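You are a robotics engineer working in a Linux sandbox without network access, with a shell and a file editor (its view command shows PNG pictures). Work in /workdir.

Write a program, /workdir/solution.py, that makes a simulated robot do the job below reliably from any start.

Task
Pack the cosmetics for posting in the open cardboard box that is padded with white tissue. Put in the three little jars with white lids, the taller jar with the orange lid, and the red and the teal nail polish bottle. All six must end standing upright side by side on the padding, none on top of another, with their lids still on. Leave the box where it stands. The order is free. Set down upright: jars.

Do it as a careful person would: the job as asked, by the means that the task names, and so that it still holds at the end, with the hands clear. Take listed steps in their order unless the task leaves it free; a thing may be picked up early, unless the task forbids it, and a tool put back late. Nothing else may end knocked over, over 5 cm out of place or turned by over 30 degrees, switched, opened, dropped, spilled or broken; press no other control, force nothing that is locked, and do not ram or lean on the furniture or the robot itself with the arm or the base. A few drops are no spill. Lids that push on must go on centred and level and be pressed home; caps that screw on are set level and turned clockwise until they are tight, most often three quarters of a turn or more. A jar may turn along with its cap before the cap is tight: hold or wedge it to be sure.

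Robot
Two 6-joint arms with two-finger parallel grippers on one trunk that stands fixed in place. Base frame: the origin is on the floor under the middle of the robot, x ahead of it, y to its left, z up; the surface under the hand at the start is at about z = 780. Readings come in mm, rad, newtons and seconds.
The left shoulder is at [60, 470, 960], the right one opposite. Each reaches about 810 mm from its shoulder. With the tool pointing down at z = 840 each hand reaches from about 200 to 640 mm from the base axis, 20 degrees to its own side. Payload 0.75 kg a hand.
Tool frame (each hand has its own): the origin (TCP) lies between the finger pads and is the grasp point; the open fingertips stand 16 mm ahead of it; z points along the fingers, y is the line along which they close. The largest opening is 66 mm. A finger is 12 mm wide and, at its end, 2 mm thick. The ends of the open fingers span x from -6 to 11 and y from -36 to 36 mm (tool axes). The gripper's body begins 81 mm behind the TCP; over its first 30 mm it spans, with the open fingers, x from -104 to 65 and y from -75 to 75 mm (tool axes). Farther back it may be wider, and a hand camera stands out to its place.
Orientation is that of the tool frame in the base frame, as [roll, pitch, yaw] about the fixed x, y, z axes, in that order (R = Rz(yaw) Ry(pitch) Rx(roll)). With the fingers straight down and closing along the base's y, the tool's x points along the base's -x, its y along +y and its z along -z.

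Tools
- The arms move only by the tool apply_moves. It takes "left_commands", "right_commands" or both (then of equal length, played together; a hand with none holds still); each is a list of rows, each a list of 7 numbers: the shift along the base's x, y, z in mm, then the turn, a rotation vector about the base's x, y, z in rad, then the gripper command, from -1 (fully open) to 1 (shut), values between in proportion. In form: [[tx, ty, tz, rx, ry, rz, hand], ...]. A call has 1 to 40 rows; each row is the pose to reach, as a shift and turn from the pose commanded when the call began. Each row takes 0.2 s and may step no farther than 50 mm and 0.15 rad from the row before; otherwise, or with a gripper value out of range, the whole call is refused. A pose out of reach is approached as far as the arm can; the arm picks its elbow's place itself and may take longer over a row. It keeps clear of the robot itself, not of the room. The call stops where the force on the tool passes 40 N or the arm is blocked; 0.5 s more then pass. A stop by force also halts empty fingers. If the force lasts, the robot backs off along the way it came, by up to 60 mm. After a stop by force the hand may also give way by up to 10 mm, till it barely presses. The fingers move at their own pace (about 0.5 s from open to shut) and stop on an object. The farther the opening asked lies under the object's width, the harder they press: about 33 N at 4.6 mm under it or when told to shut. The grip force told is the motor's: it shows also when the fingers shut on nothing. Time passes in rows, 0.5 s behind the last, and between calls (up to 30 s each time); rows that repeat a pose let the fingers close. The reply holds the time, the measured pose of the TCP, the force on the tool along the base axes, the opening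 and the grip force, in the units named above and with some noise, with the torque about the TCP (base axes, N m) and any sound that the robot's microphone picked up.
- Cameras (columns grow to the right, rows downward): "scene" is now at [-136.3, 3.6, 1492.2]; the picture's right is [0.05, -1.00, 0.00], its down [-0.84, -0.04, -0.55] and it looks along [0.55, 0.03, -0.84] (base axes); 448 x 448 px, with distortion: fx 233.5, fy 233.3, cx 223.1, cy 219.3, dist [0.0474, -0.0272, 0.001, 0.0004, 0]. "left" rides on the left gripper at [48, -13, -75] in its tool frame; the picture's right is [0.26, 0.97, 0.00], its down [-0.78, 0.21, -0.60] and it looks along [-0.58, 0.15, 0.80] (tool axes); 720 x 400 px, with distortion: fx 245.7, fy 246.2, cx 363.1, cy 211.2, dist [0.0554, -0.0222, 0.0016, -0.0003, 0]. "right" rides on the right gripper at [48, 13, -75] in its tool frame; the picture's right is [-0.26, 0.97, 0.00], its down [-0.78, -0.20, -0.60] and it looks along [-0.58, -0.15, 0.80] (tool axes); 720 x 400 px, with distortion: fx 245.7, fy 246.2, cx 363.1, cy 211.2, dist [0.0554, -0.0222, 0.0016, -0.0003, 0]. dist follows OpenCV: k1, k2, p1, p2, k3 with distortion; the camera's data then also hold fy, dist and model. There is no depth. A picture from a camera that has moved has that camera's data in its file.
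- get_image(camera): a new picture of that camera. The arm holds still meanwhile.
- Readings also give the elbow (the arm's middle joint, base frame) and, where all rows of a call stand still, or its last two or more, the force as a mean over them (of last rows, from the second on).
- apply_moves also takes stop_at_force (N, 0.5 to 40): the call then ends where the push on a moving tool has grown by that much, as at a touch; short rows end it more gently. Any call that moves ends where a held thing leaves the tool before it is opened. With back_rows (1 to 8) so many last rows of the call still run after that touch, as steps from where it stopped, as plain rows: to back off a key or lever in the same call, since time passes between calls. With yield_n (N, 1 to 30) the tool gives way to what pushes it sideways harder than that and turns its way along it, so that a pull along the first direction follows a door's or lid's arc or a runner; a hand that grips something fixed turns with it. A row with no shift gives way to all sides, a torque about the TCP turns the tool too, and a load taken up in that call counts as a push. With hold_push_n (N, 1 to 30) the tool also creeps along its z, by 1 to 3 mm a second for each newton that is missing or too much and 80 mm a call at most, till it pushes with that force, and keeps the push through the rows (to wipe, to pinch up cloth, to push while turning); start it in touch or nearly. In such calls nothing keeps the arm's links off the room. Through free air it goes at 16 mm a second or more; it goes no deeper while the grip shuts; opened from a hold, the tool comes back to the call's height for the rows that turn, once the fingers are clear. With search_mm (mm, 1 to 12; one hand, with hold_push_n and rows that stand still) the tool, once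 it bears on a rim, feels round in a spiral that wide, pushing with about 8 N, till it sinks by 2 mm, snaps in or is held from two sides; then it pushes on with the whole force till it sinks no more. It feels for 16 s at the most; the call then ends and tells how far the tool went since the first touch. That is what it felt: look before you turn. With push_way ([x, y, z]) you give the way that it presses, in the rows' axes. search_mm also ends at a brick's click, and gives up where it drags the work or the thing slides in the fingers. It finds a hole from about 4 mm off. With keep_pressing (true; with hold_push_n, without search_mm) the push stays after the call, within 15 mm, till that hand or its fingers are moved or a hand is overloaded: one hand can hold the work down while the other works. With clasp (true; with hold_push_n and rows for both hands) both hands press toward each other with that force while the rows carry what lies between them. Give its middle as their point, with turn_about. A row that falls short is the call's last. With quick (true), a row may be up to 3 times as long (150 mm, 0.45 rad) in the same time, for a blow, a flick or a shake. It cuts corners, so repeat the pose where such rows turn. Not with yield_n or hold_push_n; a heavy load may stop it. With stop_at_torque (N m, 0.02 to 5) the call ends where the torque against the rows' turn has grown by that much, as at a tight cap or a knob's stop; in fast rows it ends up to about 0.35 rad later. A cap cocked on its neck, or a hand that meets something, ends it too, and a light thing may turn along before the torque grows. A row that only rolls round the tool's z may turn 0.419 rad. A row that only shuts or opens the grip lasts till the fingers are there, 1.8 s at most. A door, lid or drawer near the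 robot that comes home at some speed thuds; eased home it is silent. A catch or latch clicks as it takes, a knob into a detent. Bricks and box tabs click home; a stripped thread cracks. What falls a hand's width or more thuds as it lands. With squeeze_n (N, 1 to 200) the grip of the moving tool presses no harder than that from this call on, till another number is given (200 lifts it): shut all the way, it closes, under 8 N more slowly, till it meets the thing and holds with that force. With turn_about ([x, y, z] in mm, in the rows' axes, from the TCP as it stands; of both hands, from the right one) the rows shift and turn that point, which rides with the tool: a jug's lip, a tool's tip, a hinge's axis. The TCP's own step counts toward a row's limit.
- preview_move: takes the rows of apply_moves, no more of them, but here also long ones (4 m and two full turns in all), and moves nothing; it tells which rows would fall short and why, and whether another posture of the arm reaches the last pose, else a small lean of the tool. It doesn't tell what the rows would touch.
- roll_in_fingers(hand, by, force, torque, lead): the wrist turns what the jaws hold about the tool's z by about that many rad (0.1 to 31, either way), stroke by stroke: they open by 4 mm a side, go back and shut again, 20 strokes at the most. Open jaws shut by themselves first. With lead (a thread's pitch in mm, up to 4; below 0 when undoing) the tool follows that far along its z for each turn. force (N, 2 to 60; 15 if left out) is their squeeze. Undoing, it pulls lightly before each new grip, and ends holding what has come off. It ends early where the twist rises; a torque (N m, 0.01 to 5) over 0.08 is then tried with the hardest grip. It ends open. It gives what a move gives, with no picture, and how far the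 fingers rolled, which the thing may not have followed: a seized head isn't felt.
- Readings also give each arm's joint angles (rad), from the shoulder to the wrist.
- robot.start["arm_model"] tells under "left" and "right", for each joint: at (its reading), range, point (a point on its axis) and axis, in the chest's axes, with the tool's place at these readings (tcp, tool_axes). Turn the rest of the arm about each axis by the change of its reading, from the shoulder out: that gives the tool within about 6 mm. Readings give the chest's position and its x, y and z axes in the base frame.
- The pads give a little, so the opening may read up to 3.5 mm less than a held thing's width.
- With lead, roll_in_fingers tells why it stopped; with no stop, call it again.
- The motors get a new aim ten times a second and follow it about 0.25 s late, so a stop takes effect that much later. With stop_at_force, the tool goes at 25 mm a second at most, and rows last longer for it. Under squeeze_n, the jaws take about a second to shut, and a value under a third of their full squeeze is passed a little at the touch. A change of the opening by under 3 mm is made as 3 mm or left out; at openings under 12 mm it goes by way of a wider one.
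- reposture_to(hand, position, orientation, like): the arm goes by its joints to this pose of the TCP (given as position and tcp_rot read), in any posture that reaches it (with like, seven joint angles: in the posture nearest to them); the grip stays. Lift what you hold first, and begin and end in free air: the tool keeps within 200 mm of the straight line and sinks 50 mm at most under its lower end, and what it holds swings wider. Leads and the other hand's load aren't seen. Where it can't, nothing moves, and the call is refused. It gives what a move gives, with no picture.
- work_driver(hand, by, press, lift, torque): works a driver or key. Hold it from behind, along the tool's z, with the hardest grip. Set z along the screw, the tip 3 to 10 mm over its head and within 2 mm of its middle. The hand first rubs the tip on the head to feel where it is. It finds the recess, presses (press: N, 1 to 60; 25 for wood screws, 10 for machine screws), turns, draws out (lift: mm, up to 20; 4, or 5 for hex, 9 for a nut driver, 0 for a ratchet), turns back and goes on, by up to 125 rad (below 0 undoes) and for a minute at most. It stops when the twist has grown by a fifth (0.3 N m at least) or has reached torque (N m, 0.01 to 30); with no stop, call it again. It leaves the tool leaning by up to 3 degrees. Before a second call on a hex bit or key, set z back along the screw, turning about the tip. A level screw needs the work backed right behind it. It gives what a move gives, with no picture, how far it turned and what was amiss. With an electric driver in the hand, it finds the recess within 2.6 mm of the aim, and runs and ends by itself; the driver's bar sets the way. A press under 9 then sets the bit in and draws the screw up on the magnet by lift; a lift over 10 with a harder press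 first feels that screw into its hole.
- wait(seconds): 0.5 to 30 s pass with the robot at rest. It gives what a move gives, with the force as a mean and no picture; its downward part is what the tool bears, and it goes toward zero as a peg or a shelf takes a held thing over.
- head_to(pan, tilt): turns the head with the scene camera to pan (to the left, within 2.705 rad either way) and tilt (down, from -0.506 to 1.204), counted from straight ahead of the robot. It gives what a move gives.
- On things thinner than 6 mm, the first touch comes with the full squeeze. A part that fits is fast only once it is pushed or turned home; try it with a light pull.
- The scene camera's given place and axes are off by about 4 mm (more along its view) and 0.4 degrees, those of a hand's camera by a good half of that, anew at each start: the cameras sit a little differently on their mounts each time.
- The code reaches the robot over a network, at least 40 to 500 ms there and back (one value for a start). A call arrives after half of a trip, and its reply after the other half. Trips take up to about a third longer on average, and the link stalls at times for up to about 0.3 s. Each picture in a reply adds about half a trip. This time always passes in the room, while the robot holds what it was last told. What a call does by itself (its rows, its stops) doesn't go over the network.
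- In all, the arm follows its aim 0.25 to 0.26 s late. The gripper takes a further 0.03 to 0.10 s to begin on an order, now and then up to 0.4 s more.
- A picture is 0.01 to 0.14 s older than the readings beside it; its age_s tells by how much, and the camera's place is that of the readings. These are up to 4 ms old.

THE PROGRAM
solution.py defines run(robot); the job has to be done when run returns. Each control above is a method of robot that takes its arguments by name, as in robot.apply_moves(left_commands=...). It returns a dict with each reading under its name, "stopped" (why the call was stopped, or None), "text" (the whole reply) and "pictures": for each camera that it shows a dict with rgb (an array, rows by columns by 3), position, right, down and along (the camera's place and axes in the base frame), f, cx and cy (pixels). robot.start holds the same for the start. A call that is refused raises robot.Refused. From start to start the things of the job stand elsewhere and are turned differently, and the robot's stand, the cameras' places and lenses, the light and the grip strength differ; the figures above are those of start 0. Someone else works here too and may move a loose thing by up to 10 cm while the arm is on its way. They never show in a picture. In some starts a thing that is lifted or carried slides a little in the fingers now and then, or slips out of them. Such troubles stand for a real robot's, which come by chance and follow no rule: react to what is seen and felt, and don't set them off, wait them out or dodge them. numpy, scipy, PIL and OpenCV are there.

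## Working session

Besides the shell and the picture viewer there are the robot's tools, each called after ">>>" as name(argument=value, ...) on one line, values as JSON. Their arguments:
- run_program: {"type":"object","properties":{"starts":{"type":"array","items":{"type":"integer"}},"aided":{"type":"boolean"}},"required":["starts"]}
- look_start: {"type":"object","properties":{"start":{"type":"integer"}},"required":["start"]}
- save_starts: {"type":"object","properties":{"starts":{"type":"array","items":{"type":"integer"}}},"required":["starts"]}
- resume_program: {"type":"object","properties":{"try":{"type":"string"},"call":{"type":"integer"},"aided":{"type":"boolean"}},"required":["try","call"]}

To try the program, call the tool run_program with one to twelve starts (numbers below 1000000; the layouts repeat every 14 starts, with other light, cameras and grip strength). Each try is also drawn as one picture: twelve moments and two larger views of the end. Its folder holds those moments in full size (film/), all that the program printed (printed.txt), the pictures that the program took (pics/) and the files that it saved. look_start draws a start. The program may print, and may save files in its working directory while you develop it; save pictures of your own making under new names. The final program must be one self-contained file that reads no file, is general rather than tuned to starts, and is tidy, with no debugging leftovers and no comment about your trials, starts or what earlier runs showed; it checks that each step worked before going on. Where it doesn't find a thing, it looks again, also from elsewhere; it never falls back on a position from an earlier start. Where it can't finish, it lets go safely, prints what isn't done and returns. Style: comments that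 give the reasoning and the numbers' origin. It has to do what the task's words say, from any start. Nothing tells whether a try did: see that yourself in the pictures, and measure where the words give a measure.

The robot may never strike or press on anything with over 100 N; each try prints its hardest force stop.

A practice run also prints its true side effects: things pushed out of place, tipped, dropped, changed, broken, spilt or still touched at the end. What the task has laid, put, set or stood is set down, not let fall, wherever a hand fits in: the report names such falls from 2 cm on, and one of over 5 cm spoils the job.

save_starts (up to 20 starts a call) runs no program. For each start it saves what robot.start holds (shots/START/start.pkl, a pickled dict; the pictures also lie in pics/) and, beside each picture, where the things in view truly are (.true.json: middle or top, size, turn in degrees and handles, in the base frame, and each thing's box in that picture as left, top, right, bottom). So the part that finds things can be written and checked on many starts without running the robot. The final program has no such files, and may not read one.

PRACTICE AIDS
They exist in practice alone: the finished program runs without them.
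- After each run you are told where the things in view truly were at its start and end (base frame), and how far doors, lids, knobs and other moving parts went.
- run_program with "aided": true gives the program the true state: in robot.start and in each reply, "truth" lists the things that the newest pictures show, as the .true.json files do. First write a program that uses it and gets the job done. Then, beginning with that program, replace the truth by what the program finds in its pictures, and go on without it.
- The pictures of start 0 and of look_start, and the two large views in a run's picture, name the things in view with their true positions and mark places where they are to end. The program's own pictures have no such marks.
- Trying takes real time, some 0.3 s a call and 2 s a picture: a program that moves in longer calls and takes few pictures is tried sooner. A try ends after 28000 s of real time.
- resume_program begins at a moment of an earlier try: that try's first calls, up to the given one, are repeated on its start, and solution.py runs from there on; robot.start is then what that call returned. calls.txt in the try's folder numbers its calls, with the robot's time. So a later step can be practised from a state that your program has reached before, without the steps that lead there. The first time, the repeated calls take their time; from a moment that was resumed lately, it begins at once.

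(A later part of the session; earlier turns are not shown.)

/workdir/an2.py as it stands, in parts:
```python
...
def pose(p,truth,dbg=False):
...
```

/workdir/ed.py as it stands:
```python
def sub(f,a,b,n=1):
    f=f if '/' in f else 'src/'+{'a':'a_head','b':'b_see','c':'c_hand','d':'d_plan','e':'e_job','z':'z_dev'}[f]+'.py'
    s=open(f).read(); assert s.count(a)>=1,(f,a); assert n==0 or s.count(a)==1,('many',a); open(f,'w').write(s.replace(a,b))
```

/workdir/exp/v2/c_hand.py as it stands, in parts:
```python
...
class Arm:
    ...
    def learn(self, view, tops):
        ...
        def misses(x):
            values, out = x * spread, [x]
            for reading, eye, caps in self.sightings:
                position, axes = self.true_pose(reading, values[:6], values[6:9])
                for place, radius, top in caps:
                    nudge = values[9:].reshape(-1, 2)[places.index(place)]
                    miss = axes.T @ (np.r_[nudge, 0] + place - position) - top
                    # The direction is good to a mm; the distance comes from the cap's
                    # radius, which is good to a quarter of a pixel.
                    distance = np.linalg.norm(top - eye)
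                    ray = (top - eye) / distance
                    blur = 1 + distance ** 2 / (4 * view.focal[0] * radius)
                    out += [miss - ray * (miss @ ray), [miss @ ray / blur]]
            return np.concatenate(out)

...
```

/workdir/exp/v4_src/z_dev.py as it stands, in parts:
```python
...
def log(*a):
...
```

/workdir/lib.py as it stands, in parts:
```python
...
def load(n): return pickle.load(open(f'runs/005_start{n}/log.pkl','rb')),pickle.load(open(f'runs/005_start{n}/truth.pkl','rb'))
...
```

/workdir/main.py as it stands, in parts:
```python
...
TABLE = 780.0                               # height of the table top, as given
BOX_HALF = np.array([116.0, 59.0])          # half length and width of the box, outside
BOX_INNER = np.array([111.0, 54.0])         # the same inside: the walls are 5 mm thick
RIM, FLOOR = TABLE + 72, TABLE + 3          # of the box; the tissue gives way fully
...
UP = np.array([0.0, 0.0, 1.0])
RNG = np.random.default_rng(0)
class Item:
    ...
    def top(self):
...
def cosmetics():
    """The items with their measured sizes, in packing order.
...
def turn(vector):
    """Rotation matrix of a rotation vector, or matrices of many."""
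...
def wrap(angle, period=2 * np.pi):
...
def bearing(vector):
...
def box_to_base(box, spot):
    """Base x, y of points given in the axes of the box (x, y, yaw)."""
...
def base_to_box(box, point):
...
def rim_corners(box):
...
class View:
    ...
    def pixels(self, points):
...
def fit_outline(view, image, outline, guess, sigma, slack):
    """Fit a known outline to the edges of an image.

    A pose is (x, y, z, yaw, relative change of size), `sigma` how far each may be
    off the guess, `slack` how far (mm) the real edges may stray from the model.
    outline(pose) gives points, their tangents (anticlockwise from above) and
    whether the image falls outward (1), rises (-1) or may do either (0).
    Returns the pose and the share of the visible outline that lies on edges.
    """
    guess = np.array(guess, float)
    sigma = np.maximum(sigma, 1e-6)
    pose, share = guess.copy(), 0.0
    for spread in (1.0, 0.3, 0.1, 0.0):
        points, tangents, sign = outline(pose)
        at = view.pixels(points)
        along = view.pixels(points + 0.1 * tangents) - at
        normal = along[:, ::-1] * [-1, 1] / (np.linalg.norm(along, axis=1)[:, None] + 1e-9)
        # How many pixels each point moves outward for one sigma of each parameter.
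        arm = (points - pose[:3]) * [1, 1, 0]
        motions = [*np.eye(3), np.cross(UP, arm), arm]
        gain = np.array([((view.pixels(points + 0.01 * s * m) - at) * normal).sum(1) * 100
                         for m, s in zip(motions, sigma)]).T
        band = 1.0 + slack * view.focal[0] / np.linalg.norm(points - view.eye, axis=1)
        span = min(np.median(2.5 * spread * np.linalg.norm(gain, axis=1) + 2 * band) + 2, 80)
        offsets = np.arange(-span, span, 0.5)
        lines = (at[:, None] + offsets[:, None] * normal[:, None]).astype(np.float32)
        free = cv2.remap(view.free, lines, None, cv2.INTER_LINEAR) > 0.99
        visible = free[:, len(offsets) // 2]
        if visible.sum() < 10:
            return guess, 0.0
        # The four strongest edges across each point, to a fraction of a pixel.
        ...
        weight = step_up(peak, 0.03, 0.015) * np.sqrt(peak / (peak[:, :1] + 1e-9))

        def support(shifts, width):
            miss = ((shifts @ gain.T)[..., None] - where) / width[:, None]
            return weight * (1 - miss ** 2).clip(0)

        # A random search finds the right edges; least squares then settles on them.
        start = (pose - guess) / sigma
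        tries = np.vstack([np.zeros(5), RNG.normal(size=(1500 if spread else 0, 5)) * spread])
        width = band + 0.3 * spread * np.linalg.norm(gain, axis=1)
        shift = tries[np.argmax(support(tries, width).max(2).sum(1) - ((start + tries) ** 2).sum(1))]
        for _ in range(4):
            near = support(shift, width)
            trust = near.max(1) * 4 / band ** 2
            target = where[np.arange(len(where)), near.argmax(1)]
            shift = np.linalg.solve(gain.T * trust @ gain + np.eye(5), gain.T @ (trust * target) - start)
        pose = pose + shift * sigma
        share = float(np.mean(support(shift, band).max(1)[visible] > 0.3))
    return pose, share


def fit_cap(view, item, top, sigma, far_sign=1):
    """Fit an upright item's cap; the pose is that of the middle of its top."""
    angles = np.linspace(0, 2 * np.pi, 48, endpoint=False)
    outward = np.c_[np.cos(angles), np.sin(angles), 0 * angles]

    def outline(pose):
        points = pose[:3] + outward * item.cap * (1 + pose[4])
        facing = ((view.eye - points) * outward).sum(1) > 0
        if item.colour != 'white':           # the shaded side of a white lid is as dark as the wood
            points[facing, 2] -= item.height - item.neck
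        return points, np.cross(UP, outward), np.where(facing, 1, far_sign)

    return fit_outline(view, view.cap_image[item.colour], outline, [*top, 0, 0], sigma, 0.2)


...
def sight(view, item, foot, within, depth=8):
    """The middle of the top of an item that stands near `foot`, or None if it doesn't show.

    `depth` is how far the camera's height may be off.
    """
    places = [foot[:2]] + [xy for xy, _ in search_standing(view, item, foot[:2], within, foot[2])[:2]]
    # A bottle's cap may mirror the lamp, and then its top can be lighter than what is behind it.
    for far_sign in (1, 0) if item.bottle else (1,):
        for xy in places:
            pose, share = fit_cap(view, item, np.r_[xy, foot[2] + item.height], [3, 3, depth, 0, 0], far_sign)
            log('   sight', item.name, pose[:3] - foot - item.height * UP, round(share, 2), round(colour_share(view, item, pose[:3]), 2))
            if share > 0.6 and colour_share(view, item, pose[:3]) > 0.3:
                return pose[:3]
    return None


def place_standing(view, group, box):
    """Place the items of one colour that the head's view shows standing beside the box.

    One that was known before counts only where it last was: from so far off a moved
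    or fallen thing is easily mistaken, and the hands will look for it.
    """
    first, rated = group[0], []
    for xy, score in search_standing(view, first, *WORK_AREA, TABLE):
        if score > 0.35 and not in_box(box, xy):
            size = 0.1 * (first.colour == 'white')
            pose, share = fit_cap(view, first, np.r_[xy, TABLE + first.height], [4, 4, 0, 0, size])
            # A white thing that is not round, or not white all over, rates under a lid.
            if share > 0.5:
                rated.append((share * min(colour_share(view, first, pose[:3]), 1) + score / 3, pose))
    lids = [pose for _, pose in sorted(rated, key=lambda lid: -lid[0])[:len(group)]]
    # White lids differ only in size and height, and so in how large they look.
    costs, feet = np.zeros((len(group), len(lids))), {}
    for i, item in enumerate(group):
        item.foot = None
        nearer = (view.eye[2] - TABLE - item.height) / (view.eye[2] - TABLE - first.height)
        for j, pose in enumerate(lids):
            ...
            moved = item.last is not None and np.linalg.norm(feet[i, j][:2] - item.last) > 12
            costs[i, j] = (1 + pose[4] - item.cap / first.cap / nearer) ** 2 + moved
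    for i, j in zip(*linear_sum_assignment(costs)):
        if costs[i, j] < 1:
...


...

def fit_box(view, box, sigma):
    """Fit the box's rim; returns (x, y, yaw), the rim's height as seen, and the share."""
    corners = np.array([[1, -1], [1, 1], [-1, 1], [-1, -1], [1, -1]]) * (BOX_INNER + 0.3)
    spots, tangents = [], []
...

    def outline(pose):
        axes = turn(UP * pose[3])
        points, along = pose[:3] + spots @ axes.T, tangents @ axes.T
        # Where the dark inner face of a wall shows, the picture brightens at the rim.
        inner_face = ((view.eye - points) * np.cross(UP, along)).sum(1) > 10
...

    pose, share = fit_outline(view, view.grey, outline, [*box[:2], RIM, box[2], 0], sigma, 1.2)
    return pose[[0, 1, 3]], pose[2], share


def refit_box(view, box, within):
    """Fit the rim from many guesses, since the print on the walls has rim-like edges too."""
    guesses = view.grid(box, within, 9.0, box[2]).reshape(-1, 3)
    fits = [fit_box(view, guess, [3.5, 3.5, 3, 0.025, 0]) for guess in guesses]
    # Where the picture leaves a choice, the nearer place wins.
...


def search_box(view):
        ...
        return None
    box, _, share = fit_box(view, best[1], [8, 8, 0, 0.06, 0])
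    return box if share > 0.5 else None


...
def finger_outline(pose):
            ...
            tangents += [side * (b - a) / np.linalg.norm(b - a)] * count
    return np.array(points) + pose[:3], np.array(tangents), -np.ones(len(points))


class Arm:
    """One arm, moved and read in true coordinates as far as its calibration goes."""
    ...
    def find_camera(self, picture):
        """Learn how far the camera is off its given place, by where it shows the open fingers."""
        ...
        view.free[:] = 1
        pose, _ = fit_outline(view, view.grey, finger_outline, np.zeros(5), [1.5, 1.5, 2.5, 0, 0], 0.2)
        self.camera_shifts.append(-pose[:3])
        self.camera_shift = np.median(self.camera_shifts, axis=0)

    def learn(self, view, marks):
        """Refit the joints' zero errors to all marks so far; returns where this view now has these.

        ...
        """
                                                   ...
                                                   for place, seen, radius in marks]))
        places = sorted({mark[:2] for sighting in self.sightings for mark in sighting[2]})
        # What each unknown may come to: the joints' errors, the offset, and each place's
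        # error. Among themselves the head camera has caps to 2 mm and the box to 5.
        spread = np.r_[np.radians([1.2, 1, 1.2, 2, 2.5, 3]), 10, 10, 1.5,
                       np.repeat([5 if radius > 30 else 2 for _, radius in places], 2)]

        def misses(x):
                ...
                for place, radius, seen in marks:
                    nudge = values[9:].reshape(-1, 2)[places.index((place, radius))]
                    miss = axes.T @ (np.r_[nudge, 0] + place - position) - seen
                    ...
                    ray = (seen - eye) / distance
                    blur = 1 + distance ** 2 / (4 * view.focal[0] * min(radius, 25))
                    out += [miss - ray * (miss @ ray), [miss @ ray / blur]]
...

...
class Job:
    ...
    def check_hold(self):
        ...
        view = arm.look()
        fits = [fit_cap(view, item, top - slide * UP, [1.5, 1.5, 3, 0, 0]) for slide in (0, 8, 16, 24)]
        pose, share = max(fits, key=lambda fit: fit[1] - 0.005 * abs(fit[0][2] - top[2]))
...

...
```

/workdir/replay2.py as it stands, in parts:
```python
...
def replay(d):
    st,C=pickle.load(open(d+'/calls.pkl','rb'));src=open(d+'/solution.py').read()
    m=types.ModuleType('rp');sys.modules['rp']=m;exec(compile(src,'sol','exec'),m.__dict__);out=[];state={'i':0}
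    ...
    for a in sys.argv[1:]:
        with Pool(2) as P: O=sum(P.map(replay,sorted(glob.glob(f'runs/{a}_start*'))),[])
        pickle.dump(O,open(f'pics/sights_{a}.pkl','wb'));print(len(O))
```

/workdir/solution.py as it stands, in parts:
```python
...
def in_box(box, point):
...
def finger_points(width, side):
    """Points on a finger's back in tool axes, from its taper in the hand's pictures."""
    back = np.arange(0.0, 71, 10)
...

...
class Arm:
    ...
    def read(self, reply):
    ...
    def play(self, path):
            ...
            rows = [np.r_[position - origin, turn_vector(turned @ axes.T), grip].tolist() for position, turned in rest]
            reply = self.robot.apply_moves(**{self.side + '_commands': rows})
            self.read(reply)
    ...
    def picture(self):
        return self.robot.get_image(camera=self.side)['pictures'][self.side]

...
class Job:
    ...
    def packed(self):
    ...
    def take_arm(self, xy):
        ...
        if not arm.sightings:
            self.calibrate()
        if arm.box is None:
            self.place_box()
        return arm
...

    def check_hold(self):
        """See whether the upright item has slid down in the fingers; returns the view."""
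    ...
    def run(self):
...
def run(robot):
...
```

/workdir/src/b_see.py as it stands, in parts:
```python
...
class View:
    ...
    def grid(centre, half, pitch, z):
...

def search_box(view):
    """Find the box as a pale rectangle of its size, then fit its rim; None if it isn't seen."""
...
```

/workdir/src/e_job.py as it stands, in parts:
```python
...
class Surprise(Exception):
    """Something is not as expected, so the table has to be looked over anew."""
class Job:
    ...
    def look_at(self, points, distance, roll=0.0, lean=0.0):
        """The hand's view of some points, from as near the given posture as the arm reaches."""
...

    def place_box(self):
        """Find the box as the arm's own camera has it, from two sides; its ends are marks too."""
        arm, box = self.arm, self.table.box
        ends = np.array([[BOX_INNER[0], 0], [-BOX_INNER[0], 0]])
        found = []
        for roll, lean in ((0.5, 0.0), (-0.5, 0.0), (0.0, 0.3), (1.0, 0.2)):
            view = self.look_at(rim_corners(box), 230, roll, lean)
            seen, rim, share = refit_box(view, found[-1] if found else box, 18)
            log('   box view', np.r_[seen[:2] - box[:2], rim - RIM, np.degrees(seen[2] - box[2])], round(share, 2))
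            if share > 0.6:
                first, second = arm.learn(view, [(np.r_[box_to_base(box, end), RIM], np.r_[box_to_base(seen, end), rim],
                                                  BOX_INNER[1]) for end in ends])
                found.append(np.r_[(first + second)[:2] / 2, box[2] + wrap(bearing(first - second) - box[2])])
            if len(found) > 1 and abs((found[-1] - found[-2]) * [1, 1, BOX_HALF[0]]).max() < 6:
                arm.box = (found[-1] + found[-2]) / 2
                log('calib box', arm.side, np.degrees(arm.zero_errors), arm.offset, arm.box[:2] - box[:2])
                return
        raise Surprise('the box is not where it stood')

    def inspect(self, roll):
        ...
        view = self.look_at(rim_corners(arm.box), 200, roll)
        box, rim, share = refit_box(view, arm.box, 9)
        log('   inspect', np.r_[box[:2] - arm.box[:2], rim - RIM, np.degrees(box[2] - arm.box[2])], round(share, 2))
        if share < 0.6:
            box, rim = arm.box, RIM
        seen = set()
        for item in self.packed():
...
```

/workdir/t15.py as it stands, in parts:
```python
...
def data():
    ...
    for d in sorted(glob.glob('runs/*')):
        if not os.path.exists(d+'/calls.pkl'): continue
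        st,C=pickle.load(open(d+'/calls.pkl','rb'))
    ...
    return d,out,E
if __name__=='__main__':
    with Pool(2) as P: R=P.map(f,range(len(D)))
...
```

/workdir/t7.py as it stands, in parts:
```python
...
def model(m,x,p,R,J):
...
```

View /workdir/pics/m.png

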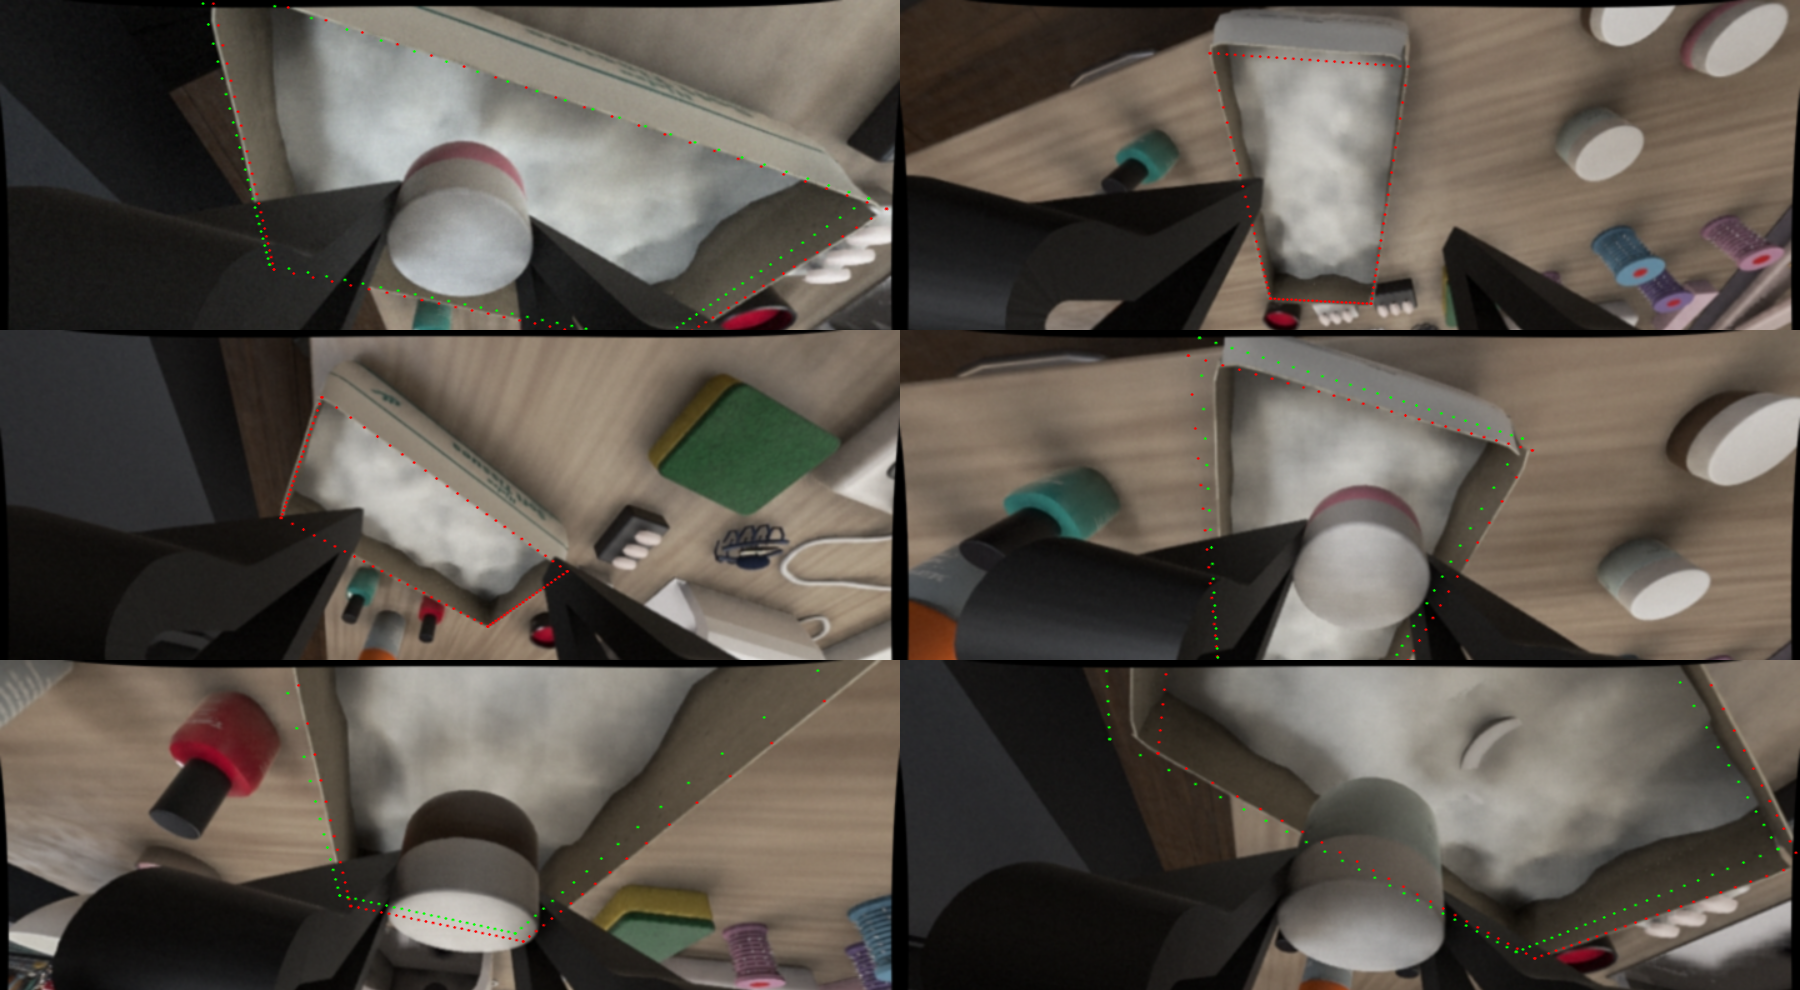

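```bash
cd /workdir && cat > replay3.py <<'E'
"""Replay runs with their own code and save each hand picture with its role, for offline calibration tests."""
import pickle,glob,sys,numpy as np,types,io,contextlib
from multiprocessing import Pool
def replay(d):
    st,C=pickle.load(open(d+'/calls.pkl','rb'));src=open(d+'/solution.py').read()
    m=types.ModuleType('rp');sys.modules['rp']=m;exec(compile(src,'sol','exec'),m.__dict__);out=[];state={'i':0}
    class Rb:
        start=st
        class Refused(Exception):pass
        def __getattr__(s,n):
            def f(**k):
                c=C[state['i']];state['i']+=1;assert c[0]==n,(state,c[0],n)
                if n=='apply_moves': state['move']=c[2]
                if n=='get_image' and k['camera']!='scene':
                    fr=sys._getframe(1);names=[]
                    while fr: names.append(fr.f_code.co_name);loc=fr.f_locals if fr.f_code.co_name=='pack' else None;state['loc']=loc or state.get('loc');fr=fr.f_back
                    role=[x for x in names if x in('calibrate','place_box','pick','inspect','find','check_hold')][0]
                    arm=job.arm
                    if role=='check_hold': role='carry' if m.in_box(arm.box,arm.position) else 'lift'
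                    out.append(dict(i=state['i'],side=k['camera'],role=role,pic=c[2]['pictures'][k['camera']],truth=c[2].get('truth'),
                        reply={a:b for a,b in state['move'].items() if a.startswith(k['camera'])},
                        feet={i.name:i.foot.copy() for i in job.items if i.foot is not None and not i.lying},spots={i.name:i.spot for i in job.packed()},
                        item=state['loc'] and state['loc'].get('item') and state['loc']['item'].name,held=job.held and job.held.name,load=job.load,box=job.table.box.copy()))
                return c[2]
            return f
    job=m.Job(Rb())
    try:
        with contextlib.redirect_stdout(io.StringIO()): job.run()
    except Exception as e: print(d,'ended',repr(e)[:100])
    pickle.dump((st,out),open(d+'/views.pkl','wb'))
if __name__=='__main__':
    with Pool(2) as P: P.map(replay,sorted(sum([glob.glob(f'runs/{a}_start*') for a in sys.argv[1:]],[])),1)
E
time python3 replay3.py 011 012; ls runs/*/views.pkl | wc -l; python3 - <<'E'
import pickle
st,O=pickle.load(open('/workdir/runs/012_start6/views.pkl','rb'))
for o in O:
    if o['role']=='carry': print(o['i'],o['held'],[ (t['centre'],t['tilt'],t['yaw']) for t in o['truth'] if t['name'] in(o['held']+' cap','tissue box') and 'centre' in t])
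E
```

```text
10
27 lip balm [([303.0, -59.0, 893.0], 5, -29.0), ([371.0, -83.0, 816.0], 0, -19.0)]
61 brow wax [([388.0, -89.0, 888.0], 3, -130.0), ([369.0, -81.0, 816.0], 0, -19.0)]
94 eye cream [([336.0, -91.0, 904.0], 0, -100.0), ([369.0, -79.0, 816.0], 0, -19.0)]
141 red nail polish [([347.0, -43.0, 927.0], 0, -64.0), ([369.0, -79.0, 816.0], 0, -19.0)]
174 teal nail polish [([451.0, -77.0, 924.0], 1, -111.0), ([369.0, -79.0, 816.0], 0, -19.0)]
230 night cream [([433.0, -121.0, 947.0], 1, -52.0), ([369.0, -79.0, 816.0], 0, -19.0)]
real	2m25.868s
user	3m43.189s
sys	0m11.911s
```

```bash
cd /workdir && cat > cal.py <<'E'
"""Offline calibration test on recorded hand pictures. usage: cal.py variant[,variant] runs"""
from lib import *
from multiprocessing import Pool
import main
def run(arg):
    d,V=arg;V=set(V.split('+'))
    st,O=pickle.load(open(d+'/views.pkl','rb'));R=type('R',(),{'start':st});arms={s:Arm(R,s) for s in('left','right')};IT={i.name:i for i in cosmetics()};out=[];found={s:[] for s in arms}
    head={}
    for o in O:
        for n,f in o['feet'].items(): head.setdefault(n,f)
    if 'start25' in d: head.pop('eye cream')
    first={}
    for o in O:
        for t in o['truth']:
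            if t['name'].endswith(' cap'): first.setdefault(t['name'][:-4],np.r_[t['centre'][:2],TABLE])
    if 'true' in V: head=dict(first)
    for o in O:
        arm=arms[o['side']];arm.read(o['reply']);role=o['role']
        if role in('calibrate','place_box') and len(arm.camera_shifts)<3: arm.find_camera(o['pic'])
        if role in('lift','find'): continue
        view=arm.view(o['pic']);T={t['name']:t for t in o['truth'] if 'centre' in t}
        def marks(names,within):
            M=[]
            for n in names:
                if n not in head or n not in o['feet'] or np.linalg.norm(o['feet'][n][:2]-head[n][:2])>25: continue
                it=IT[n];top=sight(view,it,head[n],within)
                if top is not None: M.append((head[n]+it.height*UP,top,it.cap))
            return M
        own=[n for n in head if (head[n][1]>0)==(o['side']=='left')]
        box=o['box'].copy()
        if 'true' in V:
            b=[t for q in O for t in q['truth'] if t['name']=='tissue box' and 'centre' in t][0];box=np.r_[b['centre'][:2],box[2]+wrap(np.radians(b['yaw'])-box[2],np.pi)]
        if role=='calibrate': arm.learn(view,marks(head if 'allcal' in V else own,20 if arm.sightings else 40))
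        if role=='pick': arm.learn(view,marks(head if 'allpick' in V else [o['item']],14))
        if role=='place_box':
            F=found[o['side']];ends=np.array([[BOX_INNER[0],0],[-BOX_INNER[0],0]])
            if 'pre' in V: arm.learn(view,marks(head,20));view=arm.view(o['pic'])
            M=marks(head,20) if 'allbox' in V else []
            seen,rim_,share=refit_box(view,F[-1] if F else box,18)
            if share>.6:
                if 'nobox' in V:
                    s=arm.axes.T@(np.c_[box_to_base(seen,ends),[rim_]*2]-arm.position).T
                    arm.learn(view,M);a,b=(arm.position+(arm.axes@s).T)
                else: a,b=arm.learn(view,[(np.r_[box_to_base(box,e),RIM],np.r_[box_to_base(seen,e),rim_],BOX_INNER[1]) for e in ends]+M)[:2]
                F.append(np.r_[(a+b)[:2]/2,box[2]+wrap(bearing(a-b)-box[2])]);arm.box=np.mean(F[-2:],0)
        if role=='carry' and arm.box is not None:
            hide=lambda v:v.hide(arm.position+o['load']@arm.axes.T,5)
            hide(view)
            if 'carry' in V: arm.learn(view,marks(head,16));view=arm.view(o['pic']);hide(view)
            fit,rim_,share=refit_box(view,arm.box,9);b=T.get('tissue box');c=T.get(o['held']+' cap')
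            if b and c:
                hull=arm.position+o['load']@arm.axes.T
                dd=hull[1]-np.r_[c['centre'][:2],c['foot_top_z'][1]];tb=np.r_[np.array(b['centre'][:2])+dd[:2],fit[2]+wrap(np.radians(b['yaw'])-fit[2],np.pi)]
                out.append((d[5:],o['i'],o['held'][:4],*base_to_box(tb,fit),rim_-RIM-dd[2],np.degrees(fit[2]-tb[2]),*base_to_box(tb,arm.box),-dd[2],share))
    return out,{s:(np.degrees(a.zero_errors),a.offset) for s,a in arms.items()}
if __name__=='__main__':
    runs=sorted(sum([glob.glob(f'runs/{a}*' if '_' in a else f'runs/{a}_start*') for a in sys.argv[2:]],[]))
    for V in sys.argv[1].split(','):
        with Pool(2) as P: R=P.map(run,[(d,V) for d in runs],1)
        A=np.array([r[3:] for o,_ in R for r in o]);print('==',V,len(A),'rms fit u v z yaw, prior u v z',np.sqrt((A[:,:7]**2).mean(0)),'max',abs(A[:,:7]).max(0),'share mean/min %.2f %.2f'%(A[:,7].mean(),A[:,7].min()))
        for o,z in R:
            for r in o:
                if np.hypot(r[3],r[4])>6.5 or r[-1]<.85 or len(runs)<3: print('   ',*r[:3],np.array(r[3:10]),'%.2f'%r[-1])
            if len(runs)<3: print('   ',z)
E
time python3 cal.py base,allbox,true+allbox+allcal+carry 012_start6 012_start20
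```

```text
== base 12 rms fit u v z yaw, prior u v z [5.  3.  3.6 0.8 6.1 3.  2.6] max [13.2  4.7  9.5  1.6 11.8  4.2  7.3] share mean/min 0.97 0.83
    012_start20 27 lip  [-4.5 -0.6  3.6 -0.6 -4.1  0.4  2. ] 0.91
    012_start20 57 brow [-3.9 -2.9  2.8  0.3 -4.1  2.5  1.7] 0.93
    012_start20 89 eye  [-4.5 -2.7  3.9 -1.3 -6.8  2.9  2.6] 1.00
    012_start20 133 red  [ 0.1 -3.8  2.5 -0.7 -2.1 -4.1 -0.1] 1.00
    012_start20 172 teal [-1.7 -3.7  2.1 -0.7 -2.9 -4.2 -0.2] 1.00
    012_start20 206 nigh [-0.9 -3.2  0.7 -0.6 -2.5 -4.2 -1.2] 1.00
    {'left': (array([-0.9, -0.3, -0.3,  1.7,  2. , -1. ]), array([12.9, 12.1, -0.7])), 'right': (array([-1. , -0.8,  0.5,  2.6, -2.4,  0.3]), array([1.4, 6.5, 0.3]))}
    012_start6 27 lip  [ -2.6  -2.7   9.5   1.6 -11.3   0.6   7.3] 0.83
    012_start6 61 brow [-7.5 -4.7  3.1  1.  -7.7  3.5  2.4] 1.00
    012_start6 94 eye  [-13.2  -4.2   1.1  -0.7 -11.8   1.5   2.8] 0.93
    012_start6 141 red  [-2.9 -0.1  0.7  0.1 -3.  -2.1 -0.2] 1.00
    012_start6 174 teal [-0.  -0.   1.4  0.3 -2.7 -2.   0.4] 1.00
    012_start6 230 nigh [ 0.3 -2.6 -0.4  0.2 -2.7 -3.8 -1. ] 1.00
    {'left': (array([-1.4, -0.2, -0.8,  1.3,  1.9, -1.7]), array([-13.8,   2.4,   0.3])), 'right': (array([-0.7, -0.6,  0.4,  2.7, -2.3, -0.2]), array([-8.6,  3.6,  0.1]))}
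== allbox 12 rms fit u v z yaw, prior u v z [7.3 2.9 2.5 0.6 6.6 2.5 2.5] max [12.7  4.8  6.8  1.3 12.3  3.8  7. ] share mean/min 0.95 0.82
    012_start20 27 lip  [-10.5   0.3   1.2  -0.8  -8.   -0.4   1.6] 0.88
    012_start20 57 brow [-8.7 -2.8  2.3  0.3 -7.9  2.1  1.2] 0.82
    012_start20 89 eye  [-11.2  -0.9   1.   -1.  -10.4   2.4   1.8] 0.96
    012_start20 133 red  [ 0.2 -3.2  2.4 -0.5 -2.  -3.6 -0.1] 1.00
    012_start20 172 teal [-1.7 -3.4  2.1 -0.5 -2.7 -3.7 -0.3] 1.00
    012_start20 206 nigh [-1.  -2.9  0.7 -0.3 -2.5 -3.8 -1.3] 1.00
    {'left': (array([-0.4, -0.4, -0.5,  1.7,  1.9, -0.9]), array([13.2, 14.7, -2. ])), 'right': (array([-1. , -0.8,  0.7,  2.5, -2.4,  0.2]), array([2.1, 7.5, 0.5]))}
    012_start6 27 lip  [-2.4 -3.6  6.8  0.5 -7.1  1.2  7. ] 0.82
    012_start6 61 brow [-12.7  -4.8   3.1   1.3  -7.    2.5   2.7] 1.00
    012_start6 94 eye  [-11.8  -4.3   0.4   0.1 -12.3  -0.1   3.4] 0.96
    012_start6 141 red  [-3.1  0.1  0.7  0.2 -2.8 -1.8 -0.2] 1.00
    012_start6 174 teal [-0.2  0.3  1.3  0.4 -2.6 -1.6  0.3] 1.00
    012_start6 230 nigh [ 0.3 -2.4 -0.4  0.3 -2.7 -3.5 -1.1] 1.00
    {'left': (array([-1.3,  0.2, -1.4,  1.4,  2.4, -0.8]), array([-13.2,   4.6,   0.3])), 'right': (array([-0.7, -0.6,  0.4,  2.7, -2.2, -0.3]), array([-8.2,  4.1,  0.2]))}
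== true+allbox+allcal+carry 12 rms fit u v z yaw, prior u v z [4.6 2.6 3.1 0.5 4.7 2.5 1.8] max [12.7  4.4  7.4  1.4 10.1  3.6  4.7] share mean/min 0.97 0.85
    012_start20 27 lip  [-4.4 -0.6  3.5 -0.5 -4.5  0.7  2.1] 0.95
    012_start20 57 brow [-3.8 -2.8  2.8  0.3 -4.3  3.1  2. ] 0.92
    012_start20 89 eye  [-4.5 -2.5  3.8 -1.4 -6.9  3.6  2.4] 1.00
    012_start20 133 red  [ 0.5 -2.3  2.4  0.1 -1.9 -2.7  0.2] 1.00
    012_start20 172 teal [-1.4 -3.1  2.1  0.1 -2.6 -3.3 -0. ] 1.00
    012_start20 206 nigh [-1.1 -2.2  0.7  0.2 -2.8 -3.2 -1. ] 1.00
    {'left': (array([-0.7, -0.4, -0.4,  1.8,  1.9, -0.9]), array([ 1.6,  2.2, -1.2])), 'right': (array([-0.5, -0.8,  0.6,  2.5, -2.3,  0.1]), array([-4.4, -4.6,  0.5]))}
    012_start6 27 lip  [-2.5 -2.4  7.4  0.2 -4.4  1.6  4.7] 0.85
    012_start6 61 brow [-4.6 -4.4  3.   0.8 -4.7  2.2  0.5] 1.00
    012_start6 94 eye  [-12.7  -3.8   0.6  -0.4 -10.1   0.    1.4] 0.96
    012_start6 141 red  [-3.1  0.   0.7  0.4 -2.7 -1.7 -0.1] 1.00
    012_start6 174 teal [-0.2  0.5  1.3  0.6 -2.5 -1.5  0.4] 1.00
    012_start6 230 nigh [ 0.4 -2.2 -0.4  0.4 -2.5 -3.4 -1. ] 1.00
    {'left': (array([-0.9, -0.3, -1. ,  1.4,  2.1, -0.9]), array([-5.7,  2.3, -0.4])), 'right': (array([-0.6, -0.6,  0.4,  2.7, -2.2, -0.3]), array([-5.5, -4.8,  0.2]))}
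real	0m43.321s
user	1m16.890s
sys	0m2.328s
```

```bash
cd /workdir && cp -r src exp/v5_src && python3 - <<'E'
from ed import sub
sub('b','''    A pose is (x, y, z, yaw, relative change of size), `sigma` how far each may be
    off the guess, `slack` how far (mm) the real edges may stray from the model.
    outline(pose) gives points, their tangents (anticlockwise from above) and
    whether the image falls outward (1), rises (-1) or may do either (0).
    Returns the pose and the share of the visible outline that lies on edges.
    """
    guess = np.array(guess, float)
    sigma = np.maximum(sigma, 1e-6)
''','''    outline(pose) gives points, their tangents (anticlockwise from above) and
    whether the image falls outward (1), rises (-1) or may do either (0). `sigma`
    is how far each number of the pose may be off the guess, `slack` how far (mm)
    the real edges may stray from the model.
    Returns the pose and the share of the visible outline that lies on edges.
    """
    guess, size = np.array(guess, float), len(guess)
    sigma = np.maximum(sigma, 1e-6)
''')
sub('b','''        arm = (points - pose[:3]) * [1, 1, 0]
        motions = [*np.eye(3), np.cross(UP, arm), arm]
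        gain = np.array([((view.pixels(points + 0.01 * s * m) - at) * normal).sum(1) * 100
                         for m, s in zip(motions, sigma)]).T
''','''        gain = np.array([((view.pixels(outline(pose + step / 100)[0]) - at) * normal).sum(1) * 100
                         for step in np.diag(sigma)]).T
''')
sub('b',"np.vstack([np.zeros(5), RNG.normal(size=(1500 if spread else 0, 5)) * spread])","np.vstack([np.zeros(size), RNG.normal(size=(1500 if spread else 0, size)) * spread])")
sub('b',"gain + np.eye(5)","gain + np.eye(size)")
sub('b','''    """Fit an upright item's cap; the pose is that of the middle of its top."""
    angles = np.linspace(0, 2 * np.pi, 48, endpoint=False)
    outward = np.c_[np.cos(angles), np.sin(angles), 0 * angles]

    def outline(pose):
        points = pose[:3] + outward * item.cap * (1 + pose[4])
        facing = ((view.eye - points) * outward).sum(1) > 0
        if item.colour != 'white':           # the shaded side of a white lid is as dark as the wood
            points[facing, 2] -= item.height - item.neck
        return points, np.cross(UP, outward), np.where(facing, 1, far_sign)

    return fit_outline(view, view.cap_image[item.colour], outline, [*top, 0, 0], sigma, 0.2)
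''','''    """Fit an upright item's cap; the pose is the middle of its top and its relative oversize."""
    angles = np.linspace(0, 2 * np.pi, 48, endpoint=False)
    outward = np.c_[np.cos(angles), np.sin(angles), 0 * angles]
    facing = outward @ (view.eye - top) > item.cap
    # Toward the camera the cap ends at its neck, but the shaded side of a white lid is as dark as the wood.
    drop = np.outer(facing * (item.colour != 'white'), UP) * (item.height - item.neck)

    def outline(pose):
        return pose[:3] + outward * item.cap * (1 + pose[3]) - drop, np.cross(UP, outward), np.where(facing, 1, far_sign)

    return fit_outline(view, view.cap_image[item.colour], outline, [*top, 0], sigma, 0.2)
''')
sub('b',"[3, 3, depth, 0, 0], far_sign","[3, 3, depth, 0], far_sign")
sub('b',"[4, 4, 0, 0, size]","[4, 4, 0, size]")
sub('b',"(1 + pose[4] - item.cap","(1 + pose[3] - item.cap")
sub('e',"[1.5, 1.5, 3, 0, 0]","[1.5, 1.5, 3, 0]")
sub('c',"np.zeros(5), [1.5, 1.5, 2.5, 0, 0], 0.2)\n        self.camera_shifts.append(-pose[:3])","np.zeros(3), [1.5, 1.5, 2.5], 0.2)\n        self.camera_shifts.append(-pose)")
sub('c',"np.array(points) + pose[:3], np.array(tangents)","np.array(points) + pose, np.array(tangents)")
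sub('b','''def fit_box(view, box, sigma):
    """Fit the box's rim; returns (x, y, yaw), the rim's height as seen, and the share."""
''','''def fit_box(view, box, sigma, pivot):
    """Fit the box's rim; returns (x, y, yaw), the rim's height as seen, and the share.

    `sigma` is for x, y, z, yaw, and for tilts of the camera about the point `pivot`.
    """
''')
sub('b','''        axes = turn(UP * pose[3])
        points, along = pose[:3] + spots @ axes.T, tangents @ axes.T
''','''        axes, tilt = turn(UP * pose[3]), turn([*pose[4:], 0])
        points, along = pivot + (pose[:3] + spots @ axes.T - pivot) @ tilt, tangents @ axes.T @ tilt
''')
sub('b',"[*box[:2], RIM, box[2], 0], sigma, 1.2)\n","[*box[:2], RIM, box[2], 0, 0], sigma, 1.2)\n    view.last_pose = pose\n")
sub('b',"def refit_box(view, box, within):","def refit_box(view, box, within, pivot=UP, tilt=0):")
sub('b',"[3.5, 3.5, 3, 0.025, 0]) for guess","[3.5, 3.5, 3, 0.025, tilt, tilt], pivot) for guess")
sub('b',"fit_box(view, best[1], [8, 8, 0, 0.06, 0])","fit_box(view, best[1], [8, 8, 0, 0.06, 0, 0], view.eye)")
s=open('cal.py').read()
s=s.replace("fit,rim_,share=refit_box(view,arm.box,9)","fit,rim_,share=refit_box(view,arm.box,9,arm.position,np.radians(num('t',0)))")
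s=s.replace("d,V=arg;V=set(V.split('+'))","d,V=arg;V=set(V.split('+'));num=lambda k,x:([float(v[len(k)+1:]) for v in V if v.startswith(k+'=')]+[x])[0]")
open('cal.py','w').write(s)
E
time python3 cal.py base,t=1,t=2 011 012
```

```text
== base 59 rms fit u v z yaw, prior u v z [3.5 2.7 2.9 0.8 4.2 3.1 2.1] max [14.9  5.1  9.6  2.1 12.6  8.6  7.3] share mean/min 0.98 0.83
    011_start4 225 teal [-4.3 -5.1  0.7 -0.7 -4.  -8.6 -1.8] 1.00
    011_start6 27 lip  [-11.1  -4.8   1.1   1.9 -12.6  -1.8   3.7] 0.91
    011_start6 80 brow [-6.4 -4.1  0.8  0.9 -6.5  3.2  0.8] 1.00
    011_start6 111 eye  [-3.9 -2.7  5.8  0.7 -7.5  4.4  4.2] 0.84
    012_start6 27 lip  [ -2.5  -2.7   9.6   1.6 -11.4   0.6   7.3] 0.83
    012_start6 61 brow [-7.6 -4.7  3.1  1.  -7.7  3.5  2.4] 1.00
    012_start6 94 eye  [-14.9  -4.    0.3  -0.4 -11.8   1.6   2.8] 0.93
== t=1 59 rms fit u v z yaw, prior u v z [3.1 2.9 2.5 0.7 4.2 3.1 2.1] max [ 8.6  5.6  7.   1.8 12.6  8.6  7.3] share mean/min 0.99 0.95
    011_start4 225 teal [-5.  -5.6  0.9 -0.6 -4.  -8.6 -1.8] 1.00
    011_start6 27 lip  [ -8.6  -5.    1.2   1.8 -12.6  -1.8   3.7] 0.96
    011_start6 80 brow [-6.4 -3.4  0.7  0.4 -6.5  3.2  0.8] 1.00
    012_start6 61 brow [-7.7 -3.9  3.   0.7 -7.7  3.5  2.4] 1.00
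== t=2 59 rms fit u v z yaw, prior u v z [3.4 3.  2.5 0.7 4.2 3.1 2.1] max [ 9.5  6.2  7.   2.1 12.6  8.6  7.3] share mean/min 0.99 0.93
    011_start4 169 red  [ 9.5 -4.9  3.1 -2.1  6.8 -5.2  3.2] 0.98
    011_start4 225 teal [-5.2 -6.2  1.1 -0.6 -4.  -8.6 -1.8] 1.00
    011_start6 27 lip  [ -8.6  -5.3   1.2   1.8 -12.6  -1.8   3.7] 0.96
    011_start6 80 brow [-6.4 -1.8  0.3  0.3 -6.5  3.2  0.8] 1.00
    011_start6 230 nigh [-3.9 -6.2 -4.2  0.8 -3.7 -4.  -3. ] 1.00
    012_start27 170 teal [ 7.2 -1.4  1.7 -1.1  4.3 -0.5 -0. ] 1.00
    012_start6 61 brow [-7.7 -2.   2.5  0.6 -7.7  3.5  2.4] 1.00
real	6m4.549s
user	11m20.348s
sys	0m8.216s
```

```bash
cd /workdir && python3 - <<'E'
s=open('cal.py').read()
a=s.index("            if 'pre' in V");b=s.index("        if role=='carry'")
s=s[:a]+'''            if 'pre' in V: arm.learn(view,marks(head,20));view=arm.view(o['pic'])
            bt=np.radians(num('bt',0))
            seen,rim_,share=refit_box(view,F[-1] if F else box,18,arm.position,bt)
            if share>.6:
                if 'nobox' in V: F.append(seen)
                else:
                    fit_box(view,seen,[3.5,3.5,3,.025,bt,bt],arm.position);p=view.last_pose;before=arm.position
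                    P=[before+(np.r_[box_to_base(p[[0,1,3]],e),p[2]]-before)@turn([*p[4:],0]) for e in ends]
                    a,b=arm.learn(view,[(np.r_[box_to_base(box,e),RIM],q,BOX_INNER[1]) for e,q in zip(ends,P)])
                    g=np.r_[(a+b)[:2]/2,box[2]+wrap(bearing(a-b)-box[2])]
                    if bt: g=fit_box(arm.view(o['pic']),g,[3.5,3.5,3,.025,bt,bt],arm.position)[0]
                    F.append(g)
                arm.box=np.mean(F[-2:],0)
                if len(F)>1 and 'v' in V: print(d,o['side'],(F[-1]-F[-2])*[1,1,116])
'''+s[b:]
open('cal.py','w').write(s)
E
time python3 cal.py t=1+bt=1,t=1+bt=1+nobox,t=1+bt=1+nobox+pre 011 012
```

```text
== t=1+bt=1 59 rms fit u v z yaw, prior u v z [2.6 3.1 2.4 0.7 3.4 3.6 2. ] max [ 5.9  7.6  7.2  2.  10.9  9.5  6.2] share mean/min 0.99 0.95
    011_start4 225 teal [-5.9 -7.6  1.4 -0.2 -8.1 -9.5 -2. ] 1.00
    012_start4 169 teal [-0.9 -6.5 -3.   0.3 -1.1 -6.6 -1.2] 0.95
== t=1+bt=1+nobox 59 rms fit u v z yaw, prior u v z [2.6 2.7 2.4 0.7 3.5 3.2 2.5] max [ 6.5  6.3  7.   2.  11.9  7.1  6.5] share mean/min 0.99 0.95
    011_start4 225 teal [ -6.5  -5.4   0.7  -0.2 -11.9  -7.1  -4. ] 1.00
== t=1+bt=1+nobox+pre 59 rms fit u v z yaw, prior u v z [2.6 2.7 2.6 0.6 3.6 3.  2.9] max [6.1 5.5 7.9 1.5 8.9 8.1 6.9] share mean/min 0.99 0.95
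    011_start4 225 teal [-6.1 -5.5  0.7 -0.3 -8.9 -8.1 -3.4] 1.00
real	5m44.026s
user	10m55.900s
sys	0m9.405s
```

```bash
cd /workdir && python3 - <<'E'
from ed import sub
s=open('src/b_see.py').read()
a=s.index('def fit_box(');b=s.index('def search_box(')
s=s[:a]+'''def fit_box(view, box, sigma, pivot):
    """Fit the box's rim: its x, y, z and yaw, and the camera's two tilts about the point `pivot`."""
    corners = np.array([[1, -1], [1, 1], [-1, 1], [-1, -1], [1, -1]]) * (BOX_INNER + 0.3)
    spots, tangents = [], []
    for a, b in zip(corners, corners[1:]):
        length = np.linalg.norm(b - a)
        for s in np.arange(8, length - 7, 5):
            spots.append([*(a + (b - a) * s / length), 0])
            tangents.append([*((b - a) / length), 0])

    def outline(pose):
        axes, tilt = turn(UP * pose[3]), turn([*pose[4:], 0])
        points, along = pivot + (pose[:3] + spots @ axes.T - pivot) @ tilt, tangents @ axes.T @ tilt
        # Where the dark inner face of a wall shows, the picture brightens at the rim.
        inner_face = ((view.eye - points) * np.cross(UP, along)).sum(1) > 10
        return points, along, np.where(inner_face, -1, 0)

    return fit_outline(view, view.grey, outline, [*box[:2], RIM, box[2], 0, 0], sigma, 1.2)


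def refit_box(view, box, within, tcp):
    """The box near `box` in a hand's view and the rim's height as seen, or None.

    With the arm's posture the hand tilts by a degree or two that no reading shows, which
    would shift far parts of the rim by a centimetre. So the view is set level by the rim.
    """
    # Many guesses are tried, since the print on the walls has rim-like edges too.
    guesses = view.grid(box, within, 9.0, box[2]).reshape(-1, 3)
    fits = [fit_box(view, guess, [3.5, 3.5, 3, 0.025, 0.0175, 0.0175], tcp) for guess in guesses]
    # Where the picture leaves a choice, the nearer place wins.
    pose, share = max(fits, key=lambda fit: fit[1] - 0.11 * np.linalg.norm(fit[0][:2] - box[:2]) / within)
    log('   box', np.r_[pose[:2] - box[:2], pose[2] - RIM, np.degrees(pose[3:] - [box[2], 0, 0])], round(share, 2))
    if share < 0.65:
        return None
    tilt = turn([*pose[4:], 0])
    view.eye, view.axes = tcp + tilt @ (view.eye - tcp), tilt @ view.axes
    return pose[[0, 1, 3]], pose[2]


'''+s[b:]
s=s.replace('''    box, _, share = fit_box(view, best[1], [8, 8, 0, 0.06, 0, 0], view.eye)
    return box if share > 0.5 else None''','''    pose, share = fit_box(view, best[1], [8, 8, 0, 0.06, 0, 0], view.eye)
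    return pose[[0, 1, 3]] if share > 0.5 else None''')
open('src/b_see.py','w').write(s)
s=open('src/e_job.py').read()
a=s.index('    def place_box(');b=s.index('        seen = set()')
s=s[:a]+'''    def place_box(self):
        """Find the box as the arm's own camera has it; two views in a row have to agree."""
        arm, found = self.arm, []
        for roll, lean in ((0.5, 0.0), (-0.5, 0.0), (0.0, 0.3), (1.0, 0.2), (-0.2, 0.1)):
            view = self.look_at(rim_corners(self.table.box), 230, roll, lean)
            fit = refit_box(view, found[-1] if found else self.table.box, 18, arm.position)
            found += fit[:1] if fit else []
            if len(found) > 1 and abs((found[-1] - found[-2]) * [1, 1, BOX_HALF[0]]).max() < 9:
                arm.box = (found[-1] + found[-2]) / 2
                log('calib box', arm.side, arm.box[:2] - self.table.box[:2])
                return
        raise Surprise('the box is not where it stood')

    def inspect(self, roll):
        """Look into the box; returns the packed items that are seen standing, and notes where."""
        arm = self.arm
        view = self.look_at(rim_corners(arm.box), 200, roll)
        box, rim = refit_box(view, arm.box, 9, arm.position) or (arm.box, RIM)
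'''+s[b:]
open('src/e_job.py','w').write(s)
sub('e','''        box, rim, share = refit_box(view, arm.box, 9)
        log('   box', np.r_[box[:2] - arm.box[:2], rim - RIM, np.degrees(box[2] - arm.box[2])], round(share, 2))
        if share < 0.6:
            arm.box = None
''','''        box, _ = refit_box(view, arm.box, 9, arm.position) or (None, None)
        if box is None:
            arm.box = None
''')
sub('c','''        places = sorted({mark[:2] for sighting in self.sightings for mark in sighting[2]})
        # What each unknown may come to: the joints' errors, the offset, and each place's
        # error. Among themselves the head camera has caps to 2 mm and the box to 5.
        spread = np.r_[np.radians([1.2, 1, 1.2, 2, 2.5, 3]), 10, 10, 1.5,
                       np.repeat([5 if radius > 30 else 2 for _, radius in places], 2)]
''','''        places = sorted({mark[0] for sighting in self.sightings for mark in sighting[2]})
        # What each unknown may come to: the joints' errors, the offset, and each place's
        # error. Among themselves the head camera has the caps to 2 mm.
        spread = np.r_[np.radians([1.2, 1, 1.2, 2, 2.5, 3]), 10, 10, 1.5, [2, 2] * len(places)]
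''')
sub('c',"places.index((place, radius))","places.index(place)")
sub('c',"(4 * view.focal[0] * min(radius, 25))","(4 * view.focal[0] * radius)")
E
sh build.sh; python3 t15.py | tail -9; grep -n "box" acc.py | head
```

```text
1386 solution.py
shots/20 ['box off [12.8 10.7] -0.5']
shots/24 ['box off [12.3 13.2] 0.3']
shots/38 ['WRONG brow wax at lip balm cap']
shots/49 ['box off [10.6  9.8] -0.4']
shots/56 ['WRONG lip balm at lip balm jar']
shots/58 ['box off [8.4 8.9] -3.2']
runs/008_start7 ['box off [12.9 -6.4] 0.7']
runs/012_start20 ['box off [13.3 11.8] -0.1']
90 rel rms [1.2 1.7]
1:"""True placement errors (at release), later shifts, tilts and box shifts, from the call-by-call truth."""
13:    B=track('tissue box',0);b0=B[0]
19:        m=re.match(r'\[(\d+)\]    box \[.* (\S+)$',l)
24:            T=track(cur[0]+' cap',int(m[1])-1);b=(track('tissue box',int(m[1])-1) or B)[0];ib=None
```

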